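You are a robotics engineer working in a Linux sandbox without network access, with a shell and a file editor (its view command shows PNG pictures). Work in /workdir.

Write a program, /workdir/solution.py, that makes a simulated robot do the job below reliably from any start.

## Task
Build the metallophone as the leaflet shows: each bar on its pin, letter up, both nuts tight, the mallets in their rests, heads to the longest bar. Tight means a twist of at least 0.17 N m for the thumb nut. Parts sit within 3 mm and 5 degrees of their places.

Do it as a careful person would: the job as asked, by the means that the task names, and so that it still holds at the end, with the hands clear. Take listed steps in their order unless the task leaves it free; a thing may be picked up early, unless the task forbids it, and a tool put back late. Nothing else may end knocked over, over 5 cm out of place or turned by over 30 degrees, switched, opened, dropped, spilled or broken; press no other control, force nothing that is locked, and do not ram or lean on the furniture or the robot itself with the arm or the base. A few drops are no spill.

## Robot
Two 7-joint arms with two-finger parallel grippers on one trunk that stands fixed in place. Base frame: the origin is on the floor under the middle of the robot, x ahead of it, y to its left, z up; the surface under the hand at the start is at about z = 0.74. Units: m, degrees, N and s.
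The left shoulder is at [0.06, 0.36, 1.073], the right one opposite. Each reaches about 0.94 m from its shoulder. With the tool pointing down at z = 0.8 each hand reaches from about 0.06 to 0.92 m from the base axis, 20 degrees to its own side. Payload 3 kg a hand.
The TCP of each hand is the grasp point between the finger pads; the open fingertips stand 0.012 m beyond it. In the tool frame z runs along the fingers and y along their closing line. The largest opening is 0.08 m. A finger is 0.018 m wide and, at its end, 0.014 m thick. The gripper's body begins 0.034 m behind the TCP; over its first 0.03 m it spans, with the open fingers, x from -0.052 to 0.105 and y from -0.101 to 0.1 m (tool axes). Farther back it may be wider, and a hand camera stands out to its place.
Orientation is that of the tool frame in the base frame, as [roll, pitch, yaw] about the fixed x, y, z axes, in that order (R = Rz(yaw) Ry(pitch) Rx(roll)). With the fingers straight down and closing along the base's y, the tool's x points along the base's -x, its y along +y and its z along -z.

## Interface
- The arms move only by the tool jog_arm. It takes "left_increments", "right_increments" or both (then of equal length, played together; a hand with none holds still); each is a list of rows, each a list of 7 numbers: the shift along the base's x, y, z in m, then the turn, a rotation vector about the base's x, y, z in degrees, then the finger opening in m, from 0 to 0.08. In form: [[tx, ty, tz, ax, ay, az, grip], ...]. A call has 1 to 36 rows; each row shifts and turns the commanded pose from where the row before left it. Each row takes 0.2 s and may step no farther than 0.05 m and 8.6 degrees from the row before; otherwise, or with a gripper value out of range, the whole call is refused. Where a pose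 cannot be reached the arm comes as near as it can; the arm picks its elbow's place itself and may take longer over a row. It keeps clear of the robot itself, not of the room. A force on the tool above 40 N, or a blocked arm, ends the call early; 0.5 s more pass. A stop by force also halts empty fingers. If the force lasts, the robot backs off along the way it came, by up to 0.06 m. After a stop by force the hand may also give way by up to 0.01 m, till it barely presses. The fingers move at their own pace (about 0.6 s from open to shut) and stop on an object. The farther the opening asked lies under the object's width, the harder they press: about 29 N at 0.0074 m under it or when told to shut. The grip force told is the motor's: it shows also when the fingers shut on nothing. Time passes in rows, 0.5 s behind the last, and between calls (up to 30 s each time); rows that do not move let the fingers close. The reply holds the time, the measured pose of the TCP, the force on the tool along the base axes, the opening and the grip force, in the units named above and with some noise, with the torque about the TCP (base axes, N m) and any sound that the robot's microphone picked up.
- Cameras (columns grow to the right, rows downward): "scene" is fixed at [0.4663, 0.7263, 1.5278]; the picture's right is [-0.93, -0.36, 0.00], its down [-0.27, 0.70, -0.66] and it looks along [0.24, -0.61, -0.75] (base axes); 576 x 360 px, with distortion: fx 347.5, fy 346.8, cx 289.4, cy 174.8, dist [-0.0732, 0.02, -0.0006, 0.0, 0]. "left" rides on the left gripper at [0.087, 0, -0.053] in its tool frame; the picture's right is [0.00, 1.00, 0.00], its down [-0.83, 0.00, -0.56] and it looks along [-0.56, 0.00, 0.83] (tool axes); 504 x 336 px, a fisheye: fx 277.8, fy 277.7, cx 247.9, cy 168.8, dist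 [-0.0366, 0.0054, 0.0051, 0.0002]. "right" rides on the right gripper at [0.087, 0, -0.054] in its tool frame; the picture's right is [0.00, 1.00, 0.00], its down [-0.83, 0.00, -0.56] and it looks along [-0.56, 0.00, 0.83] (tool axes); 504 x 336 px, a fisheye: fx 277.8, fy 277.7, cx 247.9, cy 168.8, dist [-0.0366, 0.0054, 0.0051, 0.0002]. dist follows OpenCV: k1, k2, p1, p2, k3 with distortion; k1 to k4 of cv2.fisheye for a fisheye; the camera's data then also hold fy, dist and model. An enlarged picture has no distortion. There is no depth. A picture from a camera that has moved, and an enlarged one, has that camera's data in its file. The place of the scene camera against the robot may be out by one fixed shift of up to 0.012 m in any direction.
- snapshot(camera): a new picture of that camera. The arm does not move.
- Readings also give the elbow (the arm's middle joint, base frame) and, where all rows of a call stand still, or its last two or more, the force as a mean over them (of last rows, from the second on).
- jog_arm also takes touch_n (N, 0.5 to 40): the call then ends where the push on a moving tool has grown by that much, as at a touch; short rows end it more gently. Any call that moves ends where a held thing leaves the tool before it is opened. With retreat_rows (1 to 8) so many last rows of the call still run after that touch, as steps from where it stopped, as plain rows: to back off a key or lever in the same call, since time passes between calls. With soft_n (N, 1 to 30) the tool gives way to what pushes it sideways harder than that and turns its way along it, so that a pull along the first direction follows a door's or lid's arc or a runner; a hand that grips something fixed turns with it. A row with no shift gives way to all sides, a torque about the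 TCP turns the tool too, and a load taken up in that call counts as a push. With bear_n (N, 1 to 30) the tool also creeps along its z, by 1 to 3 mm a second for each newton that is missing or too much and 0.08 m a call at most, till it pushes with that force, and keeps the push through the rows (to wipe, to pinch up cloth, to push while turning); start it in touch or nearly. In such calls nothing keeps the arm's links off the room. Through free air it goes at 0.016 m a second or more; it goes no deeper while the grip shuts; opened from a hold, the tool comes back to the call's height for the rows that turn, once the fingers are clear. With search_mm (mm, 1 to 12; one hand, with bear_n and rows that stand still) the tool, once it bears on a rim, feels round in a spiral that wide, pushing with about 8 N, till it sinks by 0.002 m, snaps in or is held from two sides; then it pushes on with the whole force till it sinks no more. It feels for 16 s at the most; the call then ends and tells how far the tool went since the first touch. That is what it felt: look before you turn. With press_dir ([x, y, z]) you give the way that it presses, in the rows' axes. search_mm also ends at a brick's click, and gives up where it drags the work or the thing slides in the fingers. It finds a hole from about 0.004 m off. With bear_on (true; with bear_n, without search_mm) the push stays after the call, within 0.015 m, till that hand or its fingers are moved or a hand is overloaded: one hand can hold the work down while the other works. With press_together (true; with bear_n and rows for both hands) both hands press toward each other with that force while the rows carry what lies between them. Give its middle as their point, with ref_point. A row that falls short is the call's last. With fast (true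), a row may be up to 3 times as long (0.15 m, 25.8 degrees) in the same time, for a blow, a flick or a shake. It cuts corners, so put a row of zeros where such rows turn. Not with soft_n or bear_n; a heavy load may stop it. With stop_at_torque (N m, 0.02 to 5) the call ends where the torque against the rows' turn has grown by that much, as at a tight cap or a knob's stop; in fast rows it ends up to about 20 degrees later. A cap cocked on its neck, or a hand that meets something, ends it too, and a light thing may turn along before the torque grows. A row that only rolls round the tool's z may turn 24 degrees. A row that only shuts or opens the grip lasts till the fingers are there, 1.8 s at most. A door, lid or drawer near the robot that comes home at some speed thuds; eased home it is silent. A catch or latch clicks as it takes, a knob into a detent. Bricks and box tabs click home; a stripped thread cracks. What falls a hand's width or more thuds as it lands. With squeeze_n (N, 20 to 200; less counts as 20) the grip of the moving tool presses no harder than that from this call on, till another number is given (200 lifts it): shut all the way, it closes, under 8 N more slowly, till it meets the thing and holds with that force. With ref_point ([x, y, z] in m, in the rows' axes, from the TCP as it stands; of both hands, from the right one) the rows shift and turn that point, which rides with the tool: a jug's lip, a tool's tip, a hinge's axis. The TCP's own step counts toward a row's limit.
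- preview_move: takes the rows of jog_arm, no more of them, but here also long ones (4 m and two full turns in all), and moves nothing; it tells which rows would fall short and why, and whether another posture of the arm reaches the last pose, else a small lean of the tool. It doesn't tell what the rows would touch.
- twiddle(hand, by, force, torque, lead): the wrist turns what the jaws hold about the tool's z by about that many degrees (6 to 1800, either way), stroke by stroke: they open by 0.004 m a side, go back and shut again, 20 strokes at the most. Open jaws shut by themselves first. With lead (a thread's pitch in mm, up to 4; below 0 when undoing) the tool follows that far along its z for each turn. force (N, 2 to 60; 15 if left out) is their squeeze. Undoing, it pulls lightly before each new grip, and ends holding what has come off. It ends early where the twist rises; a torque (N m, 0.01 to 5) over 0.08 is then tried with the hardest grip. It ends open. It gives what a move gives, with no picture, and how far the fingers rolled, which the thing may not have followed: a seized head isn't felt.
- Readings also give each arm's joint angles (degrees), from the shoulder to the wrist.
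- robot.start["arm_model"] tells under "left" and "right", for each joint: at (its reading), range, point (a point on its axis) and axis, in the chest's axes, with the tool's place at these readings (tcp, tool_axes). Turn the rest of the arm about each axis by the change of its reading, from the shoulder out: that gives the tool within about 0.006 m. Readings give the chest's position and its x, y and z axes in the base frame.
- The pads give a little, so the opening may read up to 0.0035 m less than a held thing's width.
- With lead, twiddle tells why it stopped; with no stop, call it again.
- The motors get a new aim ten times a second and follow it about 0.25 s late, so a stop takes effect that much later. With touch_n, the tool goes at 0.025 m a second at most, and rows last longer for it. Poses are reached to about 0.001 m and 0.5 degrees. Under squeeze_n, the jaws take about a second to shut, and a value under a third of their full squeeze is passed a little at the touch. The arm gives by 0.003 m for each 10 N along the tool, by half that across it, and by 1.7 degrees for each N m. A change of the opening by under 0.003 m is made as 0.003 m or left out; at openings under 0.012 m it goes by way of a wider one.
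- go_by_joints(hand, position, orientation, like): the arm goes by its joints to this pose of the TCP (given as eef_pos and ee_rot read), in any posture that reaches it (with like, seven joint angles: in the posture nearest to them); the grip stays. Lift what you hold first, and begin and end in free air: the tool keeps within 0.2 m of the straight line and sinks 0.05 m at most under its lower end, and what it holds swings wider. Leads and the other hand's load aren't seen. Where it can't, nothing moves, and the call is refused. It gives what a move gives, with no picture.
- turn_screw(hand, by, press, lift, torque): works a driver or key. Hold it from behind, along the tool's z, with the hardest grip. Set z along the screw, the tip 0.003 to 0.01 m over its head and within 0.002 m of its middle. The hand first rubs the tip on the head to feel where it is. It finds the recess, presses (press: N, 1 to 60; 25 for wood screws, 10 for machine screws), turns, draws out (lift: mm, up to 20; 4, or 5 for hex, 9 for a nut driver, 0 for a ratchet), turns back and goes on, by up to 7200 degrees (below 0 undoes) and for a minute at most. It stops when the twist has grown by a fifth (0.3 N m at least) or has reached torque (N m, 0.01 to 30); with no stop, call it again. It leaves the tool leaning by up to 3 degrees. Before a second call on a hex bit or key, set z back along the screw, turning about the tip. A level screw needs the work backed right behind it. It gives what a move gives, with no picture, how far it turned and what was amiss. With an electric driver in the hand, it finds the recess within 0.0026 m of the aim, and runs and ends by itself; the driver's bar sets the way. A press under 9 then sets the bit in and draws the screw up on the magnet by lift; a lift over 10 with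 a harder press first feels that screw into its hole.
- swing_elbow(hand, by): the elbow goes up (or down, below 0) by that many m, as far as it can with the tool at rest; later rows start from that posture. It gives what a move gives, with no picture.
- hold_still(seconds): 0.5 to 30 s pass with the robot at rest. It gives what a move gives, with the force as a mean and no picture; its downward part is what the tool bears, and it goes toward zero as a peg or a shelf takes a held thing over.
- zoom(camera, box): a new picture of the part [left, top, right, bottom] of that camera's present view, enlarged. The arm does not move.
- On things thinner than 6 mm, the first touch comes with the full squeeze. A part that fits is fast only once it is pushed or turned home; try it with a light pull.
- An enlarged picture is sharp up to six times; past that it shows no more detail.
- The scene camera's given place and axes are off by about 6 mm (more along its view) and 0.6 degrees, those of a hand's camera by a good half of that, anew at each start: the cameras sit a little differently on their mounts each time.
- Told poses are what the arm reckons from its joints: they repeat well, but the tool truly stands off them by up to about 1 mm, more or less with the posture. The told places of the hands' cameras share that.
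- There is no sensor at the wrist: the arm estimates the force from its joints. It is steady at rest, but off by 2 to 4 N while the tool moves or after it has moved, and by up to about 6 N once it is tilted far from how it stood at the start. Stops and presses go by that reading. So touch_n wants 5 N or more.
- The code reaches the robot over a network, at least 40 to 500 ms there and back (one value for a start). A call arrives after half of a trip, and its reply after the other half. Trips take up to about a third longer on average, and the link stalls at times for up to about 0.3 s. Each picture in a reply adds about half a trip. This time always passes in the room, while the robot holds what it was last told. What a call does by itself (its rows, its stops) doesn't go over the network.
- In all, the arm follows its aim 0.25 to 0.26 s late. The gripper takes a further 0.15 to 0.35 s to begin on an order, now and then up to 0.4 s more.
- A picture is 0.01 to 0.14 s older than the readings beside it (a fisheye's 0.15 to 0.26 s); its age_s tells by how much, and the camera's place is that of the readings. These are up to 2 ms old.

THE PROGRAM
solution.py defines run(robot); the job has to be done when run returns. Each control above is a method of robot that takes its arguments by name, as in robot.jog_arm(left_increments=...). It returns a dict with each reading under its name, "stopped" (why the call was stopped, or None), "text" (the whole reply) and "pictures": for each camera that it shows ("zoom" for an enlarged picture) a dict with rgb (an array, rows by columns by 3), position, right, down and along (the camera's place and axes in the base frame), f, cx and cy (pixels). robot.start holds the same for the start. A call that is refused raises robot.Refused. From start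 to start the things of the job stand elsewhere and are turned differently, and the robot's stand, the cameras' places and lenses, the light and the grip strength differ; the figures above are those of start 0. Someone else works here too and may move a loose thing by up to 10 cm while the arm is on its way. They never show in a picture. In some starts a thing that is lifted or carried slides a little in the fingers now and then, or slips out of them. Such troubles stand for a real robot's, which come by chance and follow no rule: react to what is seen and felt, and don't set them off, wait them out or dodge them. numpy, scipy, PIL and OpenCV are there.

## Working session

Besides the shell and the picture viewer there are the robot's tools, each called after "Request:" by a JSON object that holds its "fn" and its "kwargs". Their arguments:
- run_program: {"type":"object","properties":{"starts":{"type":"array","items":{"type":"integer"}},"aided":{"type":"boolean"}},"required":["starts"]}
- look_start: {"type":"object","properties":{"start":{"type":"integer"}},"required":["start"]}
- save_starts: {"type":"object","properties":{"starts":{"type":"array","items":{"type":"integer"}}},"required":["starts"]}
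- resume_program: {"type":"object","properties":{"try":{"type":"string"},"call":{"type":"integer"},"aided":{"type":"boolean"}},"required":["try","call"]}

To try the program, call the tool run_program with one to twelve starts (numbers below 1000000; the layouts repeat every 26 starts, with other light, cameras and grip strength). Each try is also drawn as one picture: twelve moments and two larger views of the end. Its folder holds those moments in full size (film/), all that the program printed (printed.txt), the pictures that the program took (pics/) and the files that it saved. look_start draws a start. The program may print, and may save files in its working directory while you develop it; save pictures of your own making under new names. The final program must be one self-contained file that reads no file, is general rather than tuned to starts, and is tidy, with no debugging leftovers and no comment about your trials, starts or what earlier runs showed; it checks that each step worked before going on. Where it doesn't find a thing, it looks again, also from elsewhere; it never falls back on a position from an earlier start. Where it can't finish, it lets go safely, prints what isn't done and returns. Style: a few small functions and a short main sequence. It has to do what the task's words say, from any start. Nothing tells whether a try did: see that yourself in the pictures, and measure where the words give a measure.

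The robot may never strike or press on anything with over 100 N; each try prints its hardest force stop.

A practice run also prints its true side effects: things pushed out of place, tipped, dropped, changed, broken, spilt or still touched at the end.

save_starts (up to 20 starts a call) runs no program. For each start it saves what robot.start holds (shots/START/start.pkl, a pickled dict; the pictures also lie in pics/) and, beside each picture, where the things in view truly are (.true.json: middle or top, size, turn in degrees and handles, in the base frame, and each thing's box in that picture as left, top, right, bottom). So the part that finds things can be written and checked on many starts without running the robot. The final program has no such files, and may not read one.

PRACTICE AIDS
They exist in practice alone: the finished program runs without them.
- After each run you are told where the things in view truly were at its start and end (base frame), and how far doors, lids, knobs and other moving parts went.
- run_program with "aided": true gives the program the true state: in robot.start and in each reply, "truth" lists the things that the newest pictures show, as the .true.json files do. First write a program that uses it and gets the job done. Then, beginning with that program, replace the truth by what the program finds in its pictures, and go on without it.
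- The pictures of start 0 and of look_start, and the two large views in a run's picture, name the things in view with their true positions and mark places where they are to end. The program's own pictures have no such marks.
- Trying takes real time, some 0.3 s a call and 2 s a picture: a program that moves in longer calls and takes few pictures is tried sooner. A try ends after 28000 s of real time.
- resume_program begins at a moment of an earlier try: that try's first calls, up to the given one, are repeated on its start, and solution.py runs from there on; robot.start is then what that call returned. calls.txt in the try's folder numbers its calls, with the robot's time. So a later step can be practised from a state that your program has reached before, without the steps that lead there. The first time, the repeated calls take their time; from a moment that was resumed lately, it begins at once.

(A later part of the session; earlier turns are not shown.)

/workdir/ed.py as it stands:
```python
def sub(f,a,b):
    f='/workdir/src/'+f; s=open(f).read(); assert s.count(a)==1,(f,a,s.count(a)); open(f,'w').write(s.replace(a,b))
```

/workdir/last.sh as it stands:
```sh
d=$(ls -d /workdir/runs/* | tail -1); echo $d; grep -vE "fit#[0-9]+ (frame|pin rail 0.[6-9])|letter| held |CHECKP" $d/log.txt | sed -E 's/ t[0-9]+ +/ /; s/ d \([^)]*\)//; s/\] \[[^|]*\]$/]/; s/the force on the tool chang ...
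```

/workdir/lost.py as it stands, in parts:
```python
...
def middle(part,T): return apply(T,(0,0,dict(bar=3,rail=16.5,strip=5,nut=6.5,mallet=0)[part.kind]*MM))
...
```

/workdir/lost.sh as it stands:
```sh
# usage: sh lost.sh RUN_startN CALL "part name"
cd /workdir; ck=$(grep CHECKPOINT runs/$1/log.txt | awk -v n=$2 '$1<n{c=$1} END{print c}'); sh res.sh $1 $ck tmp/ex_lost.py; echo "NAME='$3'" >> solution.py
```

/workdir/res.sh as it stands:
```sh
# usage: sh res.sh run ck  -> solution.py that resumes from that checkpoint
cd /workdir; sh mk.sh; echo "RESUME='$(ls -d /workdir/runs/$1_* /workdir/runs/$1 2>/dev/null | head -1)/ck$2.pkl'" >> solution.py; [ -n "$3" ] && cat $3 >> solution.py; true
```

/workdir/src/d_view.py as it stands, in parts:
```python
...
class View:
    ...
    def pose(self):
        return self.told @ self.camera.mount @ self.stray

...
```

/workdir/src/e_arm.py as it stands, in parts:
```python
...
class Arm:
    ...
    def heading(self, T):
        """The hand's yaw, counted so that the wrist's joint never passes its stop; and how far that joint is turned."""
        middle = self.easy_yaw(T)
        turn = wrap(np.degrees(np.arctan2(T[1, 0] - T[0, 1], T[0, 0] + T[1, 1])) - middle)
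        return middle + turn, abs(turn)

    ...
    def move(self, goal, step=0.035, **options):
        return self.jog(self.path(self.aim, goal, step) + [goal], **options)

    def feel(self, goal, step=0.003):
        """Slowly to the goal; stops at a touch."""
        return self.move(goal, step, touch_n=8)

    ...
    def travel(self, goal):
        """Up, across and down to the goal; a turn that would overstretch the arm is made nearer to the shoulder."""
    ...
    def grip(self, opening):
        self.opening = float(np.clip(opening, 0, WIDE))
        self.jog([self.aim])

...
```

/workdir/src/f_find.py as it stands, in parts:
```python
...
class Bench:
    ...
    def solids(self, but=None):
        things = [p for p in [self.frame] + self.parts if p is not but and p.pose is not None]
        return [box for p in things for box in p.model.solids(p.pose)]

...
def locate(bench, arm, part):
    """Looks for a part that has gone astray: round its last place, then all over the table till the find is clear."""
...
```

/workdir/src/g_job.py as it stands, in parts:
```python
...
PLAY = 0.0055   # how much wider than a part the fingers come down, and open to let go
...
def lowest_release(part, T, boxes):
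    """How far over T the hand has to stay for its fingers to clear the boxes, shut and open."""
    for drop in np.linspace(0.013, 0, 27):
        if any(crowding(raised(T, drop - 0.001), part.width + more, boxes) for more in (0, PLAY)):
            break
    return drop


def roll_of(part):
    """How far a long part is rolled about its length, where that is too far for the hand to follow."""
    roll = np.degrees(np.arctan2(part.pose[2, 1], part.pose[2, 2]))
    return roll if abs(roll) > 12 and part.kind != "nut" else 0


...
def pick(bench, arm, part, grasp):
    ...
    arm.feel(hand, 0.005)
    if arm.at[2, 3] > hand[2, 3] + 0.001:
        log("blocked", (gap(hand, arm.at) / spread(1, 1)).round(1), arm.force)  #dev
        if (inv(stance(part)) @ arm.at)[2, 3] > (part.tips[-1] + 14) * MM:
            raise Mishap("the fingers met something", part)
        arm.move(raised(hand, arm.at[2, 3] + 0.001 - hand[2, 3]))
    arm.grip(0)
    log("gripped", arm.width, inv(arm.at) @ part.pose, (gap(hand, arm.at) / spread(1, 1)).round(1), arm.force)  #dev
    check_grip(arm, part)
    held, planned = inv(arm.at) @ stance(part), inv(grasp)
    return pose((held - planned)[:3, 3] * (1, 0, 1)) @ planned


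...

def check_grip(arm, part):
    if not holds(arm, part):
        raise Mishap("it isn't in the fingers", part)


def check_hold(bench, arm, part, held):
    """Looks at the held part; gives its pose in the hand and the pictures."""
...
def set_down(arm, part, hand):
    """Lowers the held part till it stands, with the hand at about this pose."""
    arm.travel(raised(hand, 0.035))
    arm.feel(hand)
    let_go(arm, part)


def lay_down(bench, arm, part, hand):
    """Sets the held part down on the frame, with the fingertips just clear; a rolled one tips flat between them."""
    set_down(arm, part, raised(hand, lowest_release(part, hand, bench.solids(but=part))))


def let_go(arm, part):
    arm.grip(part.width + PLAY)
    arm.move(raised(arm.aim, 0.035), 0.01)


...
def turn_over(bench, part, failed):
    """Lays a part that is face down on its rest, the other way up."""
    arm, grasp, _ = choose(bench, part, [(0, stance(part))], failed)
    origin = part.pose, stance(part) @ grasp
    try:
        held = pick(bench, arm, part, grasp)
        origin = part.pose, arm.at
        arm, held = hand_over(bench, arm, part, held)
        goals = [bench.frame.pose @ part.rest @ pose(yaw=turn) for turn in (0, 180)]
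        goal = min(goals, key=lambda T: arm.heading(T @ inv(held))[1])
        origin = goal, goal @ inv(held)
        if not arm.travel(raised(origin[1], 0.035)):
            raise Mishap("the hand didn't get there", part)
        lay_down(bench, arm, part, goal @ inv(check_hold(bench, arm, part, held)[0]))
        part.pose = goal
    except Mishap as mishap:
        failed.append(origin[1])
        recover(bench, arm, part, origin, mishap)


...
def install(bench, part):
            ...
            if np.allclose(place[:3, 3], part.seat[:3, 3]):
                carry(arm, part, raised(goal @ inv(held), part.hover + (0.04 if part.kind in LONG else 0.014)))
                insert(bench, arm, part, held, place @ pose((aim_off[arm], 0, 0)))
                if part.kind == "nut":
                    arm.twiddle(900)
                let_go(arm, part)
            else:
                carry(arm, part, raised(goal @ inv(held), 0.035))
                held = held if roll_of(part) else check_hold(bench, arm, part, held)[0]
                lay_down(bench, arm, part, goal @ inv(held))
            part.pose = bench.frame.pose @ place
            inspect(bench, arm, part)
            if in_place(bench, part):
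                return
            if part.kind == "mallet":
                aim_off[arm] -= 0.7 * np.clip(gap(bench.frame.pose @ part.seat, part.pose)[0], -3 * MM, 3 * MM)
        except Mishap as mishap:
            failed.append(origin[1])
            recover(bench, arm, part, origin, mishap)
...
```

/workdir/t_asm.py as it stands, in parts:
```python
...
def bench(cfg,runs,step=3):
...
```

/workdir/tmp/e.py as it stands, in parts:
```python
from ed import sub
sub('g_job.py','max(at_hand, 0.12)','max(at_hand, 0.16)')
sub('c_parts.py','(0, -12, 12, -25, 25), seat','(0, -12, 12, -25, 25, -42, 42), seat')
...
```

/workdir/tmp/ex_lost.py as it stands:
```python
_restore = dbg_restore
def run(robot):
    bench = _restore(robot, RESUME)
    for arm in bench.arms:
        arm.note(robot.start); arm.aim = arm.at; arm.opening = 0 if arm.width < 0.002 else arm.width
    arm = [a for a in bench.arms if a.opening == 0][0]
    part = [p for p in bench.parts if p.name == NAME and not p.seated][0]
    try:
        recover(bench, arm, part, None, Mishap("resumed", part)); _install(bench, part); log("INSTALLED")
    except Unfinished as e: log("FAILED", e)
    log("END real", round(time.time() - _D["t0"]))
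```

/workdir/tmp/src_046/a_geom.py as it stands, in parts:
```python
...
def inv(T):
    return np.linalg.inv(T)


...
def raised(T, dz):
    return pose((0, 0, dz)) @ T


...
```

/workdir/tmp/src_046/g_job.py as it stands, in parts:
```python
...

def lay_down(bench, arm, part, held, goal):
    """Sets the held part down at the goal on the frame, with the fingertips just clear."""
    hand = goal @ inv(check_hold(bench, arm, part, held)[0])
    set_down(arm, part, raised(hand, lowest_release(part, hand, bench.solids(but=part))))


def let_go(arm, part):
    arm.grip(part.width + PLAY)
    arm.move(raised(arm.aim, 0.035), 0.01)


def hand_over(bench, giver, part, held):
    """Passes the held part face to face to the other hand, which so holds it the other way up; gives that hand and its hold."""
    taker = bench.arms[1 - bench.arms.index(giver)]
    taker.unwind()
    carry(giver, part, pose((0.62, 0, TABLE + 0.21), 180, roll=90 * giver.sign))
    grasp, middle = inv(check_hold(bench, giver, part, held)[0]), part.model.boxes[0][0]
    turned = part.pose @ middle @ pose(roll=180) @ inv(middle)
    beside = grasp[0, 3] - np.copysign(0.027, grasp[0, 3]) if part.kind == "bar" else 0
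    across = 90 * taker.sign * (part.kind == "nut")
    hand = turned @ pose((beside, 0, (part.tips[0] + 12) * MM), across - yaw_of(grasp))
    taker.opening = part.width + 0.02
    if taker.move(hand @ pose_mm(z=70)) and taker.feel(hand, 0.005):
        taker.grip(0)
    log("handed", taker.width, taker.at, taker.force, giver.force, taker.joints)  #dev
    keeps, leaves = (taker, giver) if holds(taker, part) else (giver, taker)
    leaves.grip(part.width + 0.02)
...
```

```bash
cd /workdir && sh last.sh 36; sh lost.sh 046_start3 488 "keeper strip"
```

```text
/workdir/runs/053_start24
444 MISHAP white bar resumed
451 round 0.92 [731.6 -115 794.9|7.8 0.2 -7.5] err (-0.4 -0.4 -1.1) tilt 44
451 round 0.89 [731.9 -114.8 794.5|8.7 0.5 -7.5] err (-0.2 -0.3 -1.5) tilt 44
451 round 1.19 [732.5 -114.5 796.7|28 1.1 -7.1] err (0.4 -0.9 0.4) tilt 44
451 round 1.13 [732.6 -114.5 796.7|28.1 1.1 -7.1] err (0.4 -0.9 0.4) tilt 44
451 recognise white bar 1.19 [732.5 -114.5 796.7|28 1.1 -7.1] err (0.4 -0.9 0.4) tilt 44
451 choose white bar 3 right [0 0 11.0|0 0 0.0] [602.3 -100.6 748.3|0 0 0.6]
454 fit#117 white bar 0.72 [731.3 -113.1 790.5|39.5 -0.4 -7.7] err (-1 0 -6.1) tilt 44
457 fit#118 white bar 0.88 [732.3 -113.3 796.2|42.6 0.7 -7.6] err (0 -0.3 -0.6) tilt 44
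457 MISHAP white bar it lies otherwise than it seemed
458 choose white bar 47 right [-12 0 11.0|0 0 0.0] [602.3 -100.6 748.3|0 0 0.6]
461 fit#119 white bar 0.81 [732.9 -113 796.3|42.9 0.7 -7.6] err (0.6 0 -0.5) tilt 44
464 fit#120 white bar 0.85 [732.7 -113 796.6|43 0.5 -7.5] err (0.5 -0.1 -0.2) tilt 44
467 gripped 0.0056 [11.4 2.1 -2.0|42.7 0.6 0] (0.6 -0 0.3 0.3 -0.1 0) (-0.9 -1.5 1.3)
467 MISHAP white bar it isn't in the fingers
479 round 0.69 [724.1 -80.2 739.3|4.1 -0.9 -7.7] err (-8 35.6 -58.7) tilt 90
479 round 0.64 [692.7 -77 741.6|-4 -1.3 173.3] err (-39.3 38.8 -56.4) tilt 90
479 round 0.83 [729.4 -103.4 783.5|15.7 1.2 -6.9] err (-2.7 11.8 -14.6) tilt 90
479 round 0.63 [695.4 -102.3 783.2|22.1 0.6 172.7] err (-36.5 14.8 -15) tilt 90
495 round 0.72 [1038.2 -23.8 750.6|1.2 -0.4 172.2] err (306.2 92.3 -47.4) tilt 90
495 round 0.63 [996.1 22.8 753.0|2.7 2.9 85.1] err (264.3 138.9 -45) tilt 90
495 round 0.9 [1036.3 -24.1 750.6|7.3 -2.4 172.1] err (304.5 92.3 -47.5) tilt 90
495 round 0.75 [997.5 22.7 750.9|6.1 6.1 81.2] err (265.9 139 -47.2) tilt 90
501 recognise white bar 0.9 [1036.3 -24.1 750.6|7.3 -2.4 172.1] err (304.5 92.3 -47.5) tilt 90
504 round 0.72 [1038.5 -23.6 749.3|1.6 -1.2 169.2] err (306.6 92.5 -48.7) tilt 90
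504 round 0.54 [1091.3 -34 745.2|-1 0 -10.7] err (359.4 82.1 -52.8) tilt 90
504 round 0.91 [1039.6 -24.2 749.0|6.1 -0.6 169.2] err (307.7 92.1 -49) tilt 90
504 round 0.74 [1083.4 -34.6 727.8|-6.7 -34.7 -6.7] err (349.8 81.9 -70.8) tilt 90
504 recognise white bar 0.91 [1039.6 -24.2 749.0|6.1 -0.6 169.2] err (307.7 92.1 -49) tilt 90
506 round 0.73 [1040.3 -24.7 747.7|1.6 -1.9 169.1] err (308.4 91.4 -50.3) tilt 90
506 round 0.52 [986.4 -100.7 753.0|0.9 0.4 100.1] err (254.4 15.4 -45) tilt 90
506 round 0.9 [1041.4 -25.4 747.7|6.4 -0.6 169.2] err (309.5 91 -50.4) tilt 90
506 round 0.81 [987.9 -103.4 765.1|-45.6 -5.5 95.0] err (253.8 12.2 -33.8) tilt 90
506 recognise white bar 0.9 [1041.4 -25.4 747.7|6.4 -0.6 169.2] err (309.5 91 -50.4) tilt 90
509 round 0.92 [1038.3 -14 751.7|-3.1 -1.1 -173.5] err (306.4 101.9 -46.3) tilt 90
509 round 0.67 [1081.5 -9.1 749.7|2.7 0.7 6.3] err (349.5 106.8 -48.3) tilt 90
```

Request:
{"fn": "resume_program", "kwargs": {"try": "046_start3", "call": 488, "aided": true}}

```text
start 3: the program ran to its end; ended at 1407 s after 241 calls; force stops 0; side effects: none; picture: runs/054_start3/film.png
truly, at the start (base frame, m): metallophone frame middle [0.76, 0.135, 0.784], turned -171.0 degrees; pin rail middle [0.765, 0.488, 0.77], turned 0.0 degrees; keeper strip middle [0.751, -0.232, 0.759], turned -4.0 degrees; red tone bar middle [0.85, -0.127, 0.757], turned -94.0 degrees; orange tone bar middle [0.673, 0.435, 0.757], turned -90.0 degrees; yellow tone bar middle [0.858, 0.377, 0.757], turned -90.0 degrees; green tone bar middle [0.662, -0.173, 0.757], turned -94.0 degrees; teal tone bar middle [0.858, 0.435, 0.757], turned -90.0 degrees; blue tone bar middle [0.665, -0.115, 0.757], turned -94.0 degrees; purple tone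 bar middle [0.673, 0.377, 0.757], turned -90.0 degrees; white tone bar middle [0.846, -0.185, 0.757], turned -94.0 degrees; mallet middle [0.765, 0.533, 0.758], turned 180.0 degrees; mallet middle [0.747, -0.277, 0.758], turned 176.0 degrees; thumb nut middle [0.608, 0.531, 0.751], turned 180.0 degrees; thumb nut middle [0.58, -0.118, 0.751], turned -152.0 degrees; pin rail tray middle [0.765, 0.453, 0.749], turned -90.0 degrees
truly, at the end (base frame, m): metallophone frame middle [0.68, 0.132, 0.784], turned -90.0 degrees; pin rail middle [0.753, 0.132, 0.79], turned -90.0 degrees; keeper strip middle [0.635, 0.103, 0.769], turned 107.0 degrees; red tone bar middle [0.71, 0.265, 0.791], turned -90.0 degrees; orange tone bar middle [0.713, 0.228, 0.791], turned -91.0 degrees; yellow tone bar middle [0.716, 0.189, 0.791], turned -92.0 degrees; green tone bar middle [0.669, 0.152, 0.788], turned -99.0 degrees; teal tone bar middle [0.719, 0.112, 0.791], turned -90.0 degrees; blue tone bar middle [0.721, 0.075, 0.791], turned -90.0 degrees; purple tone bar middle [0.723, 0.036, 0.791], turned -90.0 degrees; white tone bar middle [0.724, -0.001, 0.791], turned -90.0 degrees; mallet middle [0.765, 0.533, 0.758], turned 180.0 degrees; mallet middle [0.747, -0.277, 0.758], turned 176.0 degrees; thumb nut middle [0.58, -0.118, 0.751], turned -152.0 degrees; keeper tray middle [0.752, -0.197, 0.749], turned -94.0 degrees; orange polishing cloth middle [0.961, -0.435, 0.757], its own corners [[0.896, -0.373, 0.741], [0.871, -0.449, 0.746], [1.042, -0.456, 0.741], [1.006, -0.344, 0.741]], 26% lying open
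```

```bash
cd /workdir && sh last.sh 36
```

```text
/workdir/runs/054_start3
469 MISHAP keeper strip resumed
476 round 0.86 [616.2 108.2 768.9|-13.1 0.2 89.8] err (1.1 6.2 -1.2) tilt 36
476 round 0.68 [614.9 90.8 761.8|2.9 0 89.9] err (1.2 -11.2 -8.2) tilt 36
476 round 1.13 [616.4 102.4 766.4|0 -0.1 89.8] err (2.4 0.4 -3.6) tilt 36
476 round 1.07 [616.4 102.3 767.2|0.1 0 89.8] err (2.4 0.3 -2.8) tilt 36
476 recognise keeper strip 1.13 [616.4 102.4 766.4|0 -0.1 89.8] err (2.4 0.4 -3.6) tilt 36
476 choose keeper strip 1 left [0 0 6.0|0 0 0.0] [753.7 132.7 806.5|0 0 89.8]
487 fit#125 keeper strip 0.5 [615.8 100.8 764.0|-4 0.1 90.3] err (1.5 -1.2 -6) tilt 36
490 fit#126 keeper strip 0.48 [615.9 100.8 763.9|-4.1 0.1 90.4] err (1.5 -1.2 -6.1) tilt 36
493 gripped 0.0099 [-0.4 0 -5.6|-0.2 -0.2 0] (0.4 -0 -0.4 0.2 0.2 0) (-1 -1.5 -3.2)
493 MISHAP keeper strip it isn't in the fingers
505 round 0.93 [611.7 95.4 765.5|9.3 -0.1 90.5] err (-1.5 -7.6 -4.6) tilt 52
505 round 0.7 [611.5 137.2 765.1|9.3 -0.2 90.5] err (-1.7 34.2 -5) tilt 52
505 round 1.33 [609.8 101.3 769.9|52.7 0.1 90.5] err (-0.2 -1.7 -2.1) tilt 52
505 round 1.01 [609.4 134.1 769.2|52.5 0 90.5] err (-0.6 31.1 -2.7) tilt 52
505 recognise keeper strip 1.33 [609.8 101.3 769.9|52.7 0.1 90.5] err (-0.2 -1.7 -2.1) tilt 52
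505 choose keeper strip 50 right [30 0 6.0|0 0 180.0] [601.7 133.2 771.5|0 0 89.8]
516 fit#127 keeper strip 0.88 [609.4 103.1 772.4|51.9 0.1 89.9] err (-0.7 0.1 0.5) tilt 52
519 fit#128 keeper strip 0.85 [609.1 103.2 772.2|52 0.1 89.9] err (-0.9 0.2 0.3) tilt 51
522 gripped 0.0095 [29.7 -4.5 2.2|52.2 0.2 -179.8] (0.3 0.7 0.9 0.2 0.1 -0.2) (0.7 -0.3 2.5)
522 MISHAP keeper strip it isn't in the fingers
534 round 0.72 [617.2 111.6 772.2|3.3 -2.4 94.4] err (-0.5 10.4 0.2) tilt 124
534 round 0.66 [619.3 119 766.2|-14.4 -2.2 94.4] err (0.1 17.7 -6) tilt 124
534 round 1.05 [623.3 102.5 772.4|-55.5 -2.3 94.5] err (1.2 1.1 -1.8) tilt 124
534 round 0.99 [622.8 108.9 769.7|-55.2 -1.9 94.4] err (0.8 7.5 -4.5) tilt 124
534 recognise keeper strip 1.05 [623.3 102.5 772.4|-55.5 -2.3 94.5] err (1.2 1.1 -1.8) tilt 124
534 choose keeper strip 81 right [0 0 6.0|0 0 180.0] [601.7 133.2 771.5|0 0 89.8]
544 fit#129 keeper strip 0.96 [621.6 105.9 770.0|-56 -3 94.6] err (-0.6 4.4 -4.2) tilt 124
547 fit#130 keeper strip 0.95 [621.5 105.2 770.9|-56.1 -2.9 94.6] err (-0.6 3.8 -3.3) tilt 124
550 gripped 0 [0.3 4 3.8|-56.2 -3 -179.8] (-0.2 0.1 -0.2 -0.1 -0.1 -0.2) (-0.7 1.3 -0.5)
550 MISHAP keeper strip it isn't in the fingers
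558 round 0.99 [646.7 106.7 763.8|-1.9 -4.3 102.6] err (0.6 -0.7 -0.2) tilt 175
558 round 0.85 [645 115.1 764.2|-1.8 -4.4 102.6] err (-1.1 7.7 0.2) tilt 175
558 round 1.12 [647.7 107.2 763.3|-3.6 -4.3 102.6] err (1.5 -0.2 -0.7) tilt 175
558 round 1.12 [647.7 107.3 763.3|-3.6 -4.3 102.6] err (1.5 -0.2 -0.7) tilt 175
558 recognise keeper strip 1.12 [647.7 107.3 763.3|-3.6 -4.3 102.6] err (1.5 -0.2 -0.7) tilt 175
```

```bash
cd /workdir && python3 - <<'E'
from ed import sub
sub('g_job.py','''    check_grip(arm, part)
    held, planned =''','''    if not on_edge(arm, part):
        check_grip(arm, part)
    held, planned =''')
sub('g_job.py','''def check_grip(arm, part):''','''def on_edge(arm, part):
    """Whether the fingers have stood a flat part on its edge."""
    return part.kind in ("bar", "strip") and abs(arm.width - 2 * part.middle[2, 3]) < 0.0015


def check_grip(arm, part):''')
sub('g_job.py','''def lay_down(bench, arm, part, hand):
    """Sets the held part down on the frame, with the fingertips just clear; a rolled one tips flat between them."""
    set_down(arm, part, raised(hand, lowest_release(part, hand, bench.solids(but=part))))
''','''def lay_down(bench, arm, part, held, goal):
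    """Sets the held part down at the goal on the frame, with the fingertips just clear."""
    hand = goal @ inv(check_hold(bench, arm, part, held)[0])
    set_down(arm, part, raised(hand, lowest_release(part, hand, bench.solids(but=part))))


def rest_for(bench, arm, part, held):
    """The part's rest, the way round that suits the wrist."""
    goals = [bench.frame.pose @ part.rest @ pose(yaw=turn) for turn in (0, 180)]
    return min(goals, key=lambda T: arm.heading(T @ inv(held))[1])


def tip_flat(bench, arm, part, held):
    """Stands a part that is held aslant or on edge on its rest, and pushes it over with a finger."""
    part.pose = rest_for(bench, arm, part, held)
    hand, standing = part.pose @ inv(held), on_edge(arm, part)
    arm.move(raised(arm.aim, 0.02), 0.01)
    arm.travel(raised(hand, 0.035))
    arm.feel(raised(hand, lowest_release(part, hand, bench.solids(but=part))))
    if standing:
        arm.grip(part.width + PLAY)
        arm.move(raised(hand, held[2, 3] + 0.012 + 0.7 * part.width), 0.01)
        arm.feel(arm.aim @ pose((0, 0.85 * part.width, 0)))
    let_go(arm, part)
    locate(bench, arm, part)
''')
sub('g_job.py','''        goals = [bench.frame.pose @ part.rest @ pose(yaw=turn) for turn in (0, 180)]
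        goal = min(goals, key=lambda T: arm.heading(T @ inv(held))[1])
        origin = goal, goal @ inv(held)''','''        goal = rest_for(bench, arm, part, held)
        origin = goal, goal @ inv(held)''')
sub('g_job.py','''        lay_down(bench, arm, part, goal @ inv(check_hold(bench, arm, part, held)[0]))
''','''        lay_down(bench, arm, part, held, goal)
''')
sub('g_job.py','''                held = held if roll_of(part) else check_hold(bench, arm, part, held)[0]
                lay_down(bench, arm, part, goal @ inv(held))
''','''                lay_down(bench, arm, part, held, goal)
''')
sub('g_job.py','''            origin = part.pose, arm.at
            if np.allclose(''','''            origin = part.pose, arm.at
            if roll_of(part) or on_edge(arm, part):
                tip_flat(bench, arm, part, held)
                continue
            if np.allclose(''')
E
sh lost.sh 046_start24 458 "white bar"
```

```text
(no output)
```

Request:
{"fn": "resume_program", "kwargs": {"try": "046_start24", "call": 458, "aided": true}}

```text
start 24: the program ran to its end; ended at 1136 s after 74 calls; force stops 0; side effects: none; picture: runs/055_start24/film.png
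truly, at the start (base frame, m): metallophone frame middle [0.774, -0.041, 0.784], turned -180.0 degrees; pin rail middle [0.765, 0.388, 0.77], turned 0.0 degrees; keeper strip middle [0.748, -0.338, 0.759], turned 1.0 degrees; red tone bar middle [0.839, -0.225, 0.757], turned -89.0 degrees; orange tone bar middle [0.672, 0.335, 0.757], turned -90.0 degrees; yellow tone bar middle [0.857, 0.277, 0.757], turned -90.0 degrees; green tone bar middle [0.655, -0.286, 0.757], turned -89.0 degrees; teal tone bar middle [0.857, 0.335, 0.757], turned -90.0 degrees; blue tone bar middle [0.654, -0.228, 0.757], turned -89.0 degrees; purple tone bar middle [0.672, 0.277, 0.757], turned -90.0 degrees; white tone bar middle [0.84, -0.283, 0.757], turned -89.0 degrees; mallet middle [0.765, 0.434, 0.758], turned 180.0 degrees; mallet middle [0.749, -0.383, 0.758], turned -179.0 degrees; thumb nut middle [0.608, 0.431, 0.751], turned -180.0 degrees; thumb nut middle [0.592, -0.383, 0.751], turned -179.0 degrees; keeper tray middle [0.748, -0.303, 0.749], turned -89.0 degrees
truly, at the end (base frame, m): metallophone frame middle [0.68, 0.025, 0.784], turned -90.0 degrees; pin rail middle [0.752, 0.025, 0.79], turned -90.0 degrees; keeper strip middle [0.748, -0.338, 0.759], turned 1.0 degrees; red tone bar middle [0.71, 0.158, 0.791], turned -90.0 degrees; orange tone bar middle [0.713, 0.122, 0.791], turned -91.0 degrees; yellow tone bar middle [0.715, 0.081, 0.791], turned -90.0 degrees; green tone bar middle [0.715, 0.043, 0.791], turned -90.0 degrees; teal tone bar middle [0.719, 0.006, 0.791], turned -90.0 degrees; blue tone bar middle [0.72, -0.032, 0.791], turned -90.0 degrees; purple tone bar middle [0.721, -0.07, 0.791], turned -90.0 degrees; white tone bar middle [0.723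, -0.108, 0.791], turned -90.0 degrees; mallet middle [0.765, 0.434, 0.758], turned 180.0 degrees; mallet middle [0.749, -0.383, 0.758], turned -179.0 degrees; thumb nut middle [0.608, 0.431, 0.751], turned 180.0 degrees; thumb nut middle [0.592, -0.383, 0.751], turned -179.0 degrees; keeper tray middle [0.748, -0.303, 0.749], turned -89.0 degrees
```

```bash
cd /workdir && sh last.sh 50 | tail -n +11; sh lost.sh 046_start3 488 "keeper strip"
```

```text
457 MISHAP white bar it lies otherwise than it seemed
458 choose white bar 47 right [-12 0 11.0|0 0 0.0] [602.3 -100.6 748.3|0 0 0.6]
461 fit#119 white bar 0.79 [732.8 -113.1 796.6|42.9 0.7 -7.6] err (0.5 -0.1 -0.2) tilt 44
464 fit#120 white bar 0.82 [732.7 -113.1 796.4|42.9 0.8 -7.5] err (0.5 -0.1 -0.4) tilt 44
467 gripped 0.0056 [12.1 2.1 -1.7|42.8 0.8 0] (-0.1 -0.1 -0 0.1 0 0) (-0.4 -1.4 -0.1)
472 STOP row 16 (right hand): touch
484 round 1.08 [602 -113.3 751.8|-1.2 0.1 179.8] err (-1 -0.3 0.8) tilt 0
484 round 0.98 [601.9 -113.3 752.1|-1.3 0 179.8] err (-1.1 -0.4 1.1) tilt 0
484 round 1.08 [601.9 -113.3 751.7|-0.4 0 179.6] err (-1.1 -0.3 0.7) tilt 0
484 round 0.97 [601.9 -113.3 751.7|-0.4 0 179.6] err (-1.1 -0.3 0.7) tilt 0
484 recognise white bar 1.08 [601.9 -113.3 751.7|-0.4 0 179.6] err (-1.1 -0.3 0.7) tilt 0
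488 fit#122 white bar 0.95 [603 -113.2 749.0|0 -0.1 -179.8] err (0 -0.2 -2) tilt 0
488 face white bar (15.44 0.27)
488 choose white bar 12 right [0 0 11.0|0 0 0.0] [723.6 -105.7 785.4|0 0 0.9]
493 fit#123 white bar 0.89 [603.5 -113 751.0|-0.2 -0.2 179.7] err (0.5 0 -0) tilt 0
496 fit#124 white bar 0.96 [603.7 -113 751.2|-0.3 -0.2 179.7] err (0.7 -0 0.2) tilt 0
499 gripped 0.0238 [-0.3 0.2 -11.9|-0.3 -0.2 0.1] (0.3 -0.2 0.9 -0 0 -0.1) (0.5 -0.8 4.2)
505 fit#125 white bar 1 [724.2 -105.5 819.7|0 0.3 0.9] err (0.2 0.5 0.7) tilt 0
505 align 3.16 (0.75 2.57 31.47 0.25 -0.1 0.51)
508 fit#128 white bar 1 [723.4 -107.8 808.5|0 0.6 0.5] err (0.4 0.2 0.5) tilt 0
508 align 0.52 (0.11 0.37 20.24 0.24 0.18 0.01)
512 fit#131 white bar 1 [723.4 -108.2 796.3|-0.1 0 0.5] err (0.4 -0.2 1.3) tilt 1
512 lowered 8 (0.2 0.01 8 0.12 -0.42 0.05) (0 -2.9 0.6)
518 fit#133 white bar 0.77 [723.4 -108.2 789.0|-0.3 -0.1 0.5] err (0.4 -0.1 1) tilt 0
518 offset white bar (-0.34 -0.77 0.34 -0.33 -0.14 0.38)
518 INSTALLED
518 END real 125
```

Request:
{"fn": "resume_program", "kwargs": {"try": "046_start3", "call": 488, "aided": true}}

```text
start 3: the program ran to its end; ended at 1541 s after 301 calls; force stops 0; side effects: none; picture: runs/056_start3/film.png
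truly, at the start (base frame, m): metallophone frame middle [0.76, 0.135, 0.784], turned -171.0 degrees; pin rail middle [0.765, 0.488, 0.77], turned 0.0 degrees; keeper strip middle [0.751, -0.232, 0.759], turned -4.0 degrees; red tone bar middle [0.85, -0.127, 0.757], turned -94.0 degrees; orange tone bar middle [0.673, 0.435, 0.757], turned -90.0 degrees; yellow tone bar middle [0.858, 0.377, 0.757], turned -90.0 degrees; green tone bar middle [0.662, -0.173, 0.757], turned -94.0 degrees; teal tone bar middle [0.858, 0.435, 0.757], turned -90.0 degrees; blue tone bar middle [0.665, -0.115, 0.757], turned -94.0 degrees; purple tone bar middle [0.673, 0.377, 0.757], turned -90.0 degrees; white tone bar middle [0.846, -0.185, 0.757], turned -94.0 degrees; mallet middle [0.765, 0.533, 0.758], turned 180.0 degrees; mallet middle [0.747, -0.277, 0.758], turned 176.0 degrees; thumb nut middle [0.608, 0.531, 0.751], turned 180.0 degrees; thumb nut middle [0.58, -0.118, 0.751], turned -152.0 degrees; pin rail tray middle [0.765, 0.453, 0.749], turned -90.0 degrees
truly, at the end (base frame, m): metallophone frame middle [0.68, 0.132, 0.784], turned -90.0 degrees; pin rail middle [0.753, 0.132, 0.79], turned -90.0 degrees; keeper strip middle [0.618, 0.131, 0.775], turned 90.0 degrees; red tone bar middle [0.71, 0.265, 0.791], turned -90.0 degrees; orange tone bar middle [0.713, 0.228, 0.791], turned -91.0 degrees; yellow tone bar middle [0.716, 0.189, 0.791], turned -90.0 degrees; green tone bar middle [0.655, 0.147, 0.782], turned -85.0 degrees; teal tone bar middle [0.714, 0.111, 0.799], turned -92.0 degrees; blue tone bar middle [0.721, 0.075, 0.791], turned -90.0 degrees; purple tone bar middle [0.723, 0.036, 0.791], turned -90.0 degrees; white tone bar middle [0.723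, -0.001, 0.791], turned -90.0 degrees; mallet middle [0.765, 0.533, 0.758], turned 180.0 degrees; mallet middle [0.747, -0.277, 0.758], turned 176.0 degrees; thumb nut middle [0.58, -0.118, 0.751], turned -152.0 degrees; pin rail tray middle [0.765, 0.453, 0.749], turned -90.0 degrees; orange polishing cloth middle [0.961, -0.435, 0.757], its own corners [[0.896, -0.373, 0.741], [0.871, -0.449, 0.746], [1.042, -0.456, 0.741], [1.006, -0.344, 0.741]], 26% lying open
```

```bash
cd /workdir && sh last.sh 60 | tail -n +8 | grep -v " round "
```

```text
476 choose keeper strip 1 left [0 0 6.0|0 0 0.0] [753.7 132.7 806.5|0 0 89.8]
487 fit#125 keeper strip 0.5 [615.7 101 763.8|-3.8 0 90.4] err (1.4 -1 -6.2) tilt 36
490 fit#126 keeper strip 0.49 [615.7 101 763.9|-4 0.1 90.4] err (1.4 -1 -6.1) tilt 36
493 gripped 0.0097 [-0.2 -0.4 -5.9|0.3 0 0] (0.2 0.4 -0.1 -0.3 0 0) (-0.1 -3.4 -3.3)
510 recognise keeper strip 0.93 [600 168.1 788.7|-80 5.1 90.8] err (0.1 34.1 8.5) tilt 90
510 choose keeper strip 0 right [0 0 6.0|0 0 180.0] [601.7 133.2 771.5|0 0 89.8]
523 fit#127 keeper strip 0.41 [599.7 145.3 789.9|-85.6 4 89.8] err (-0.2 11.3 9.2) tilt 90
526 fit#128 keeper strip 0.5 [600.2 133.5 784.3|-90.3 1.4 89.6] err (0.2 -0.5 3.3) tilt 90
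529 gripped 0.0097 [0.2 4.5 8.0|-90.3 1.3 179.8] (-0.3 0.5 0 0 -0.1 0.2) (-1.5 1.1 0.1)
570 recognise keeper strip 1.1 [611.6 111 772.8|64.9 0 89.2] err (8.1 -23.1 -6.1) tilt 90
570 choose keeper strip 0 right [0 0 6.0|0 0 180.0] [601.7 133.2 771.5|0 0 89.8]
580 fit#129 keeper strip 0.33 [607.3 107.6 777.8|66.3 -0.2 89.6] err (3.9 -26.4 -1.2) tilt 90
580 MISHAP keeper strip it isn't where it was
613 recognise keeper strip 1.02 [611.6 149 773.2|65.2 -0.1 89.4] err (8.2 14.9 -5.7) tilt 90
613 choose keeper strip 54 right [0 0 12.5|0 0 180.0] [601.7 133.2 771.5|0 0 89.8]
625 fit#130 keeper strip 0.4 [607.8 134.3 778.7|63.7 0.1 89.5] err (4.3 0.3 -0.1) tilt 90
625 MISHAP keeper strip it isn't where it was
632 recognise keeper strip 1 [613.1 135.7 778.1|-81.5 0.3 89.3] err (0.2 1.8 -2.1) tilt 90
632 choose keeper strip 29 right [0 0 6.0|0 0 180.0] [601.7 133.2 771.5|0 0 89.8]
642 fit#131 keeper strip 0.7 [612.6 135.9 778.7|-86.6 -0.1 89.4] err (-0.4 1.9 -2) tilt 90
645 fit#132 keeper strip 0.94 [613.1 135.8 779.2|-89.8 -0.1 89.4] err (0.1 1.9 -1.8) tilt 90
648 gripped 0.0097 [-0.6 4.7 8.1|-89.8 0.2 179.9] (0.6 0.3 -0.1 -0 0.3 0.1) (-1 2.1 0.4)
```

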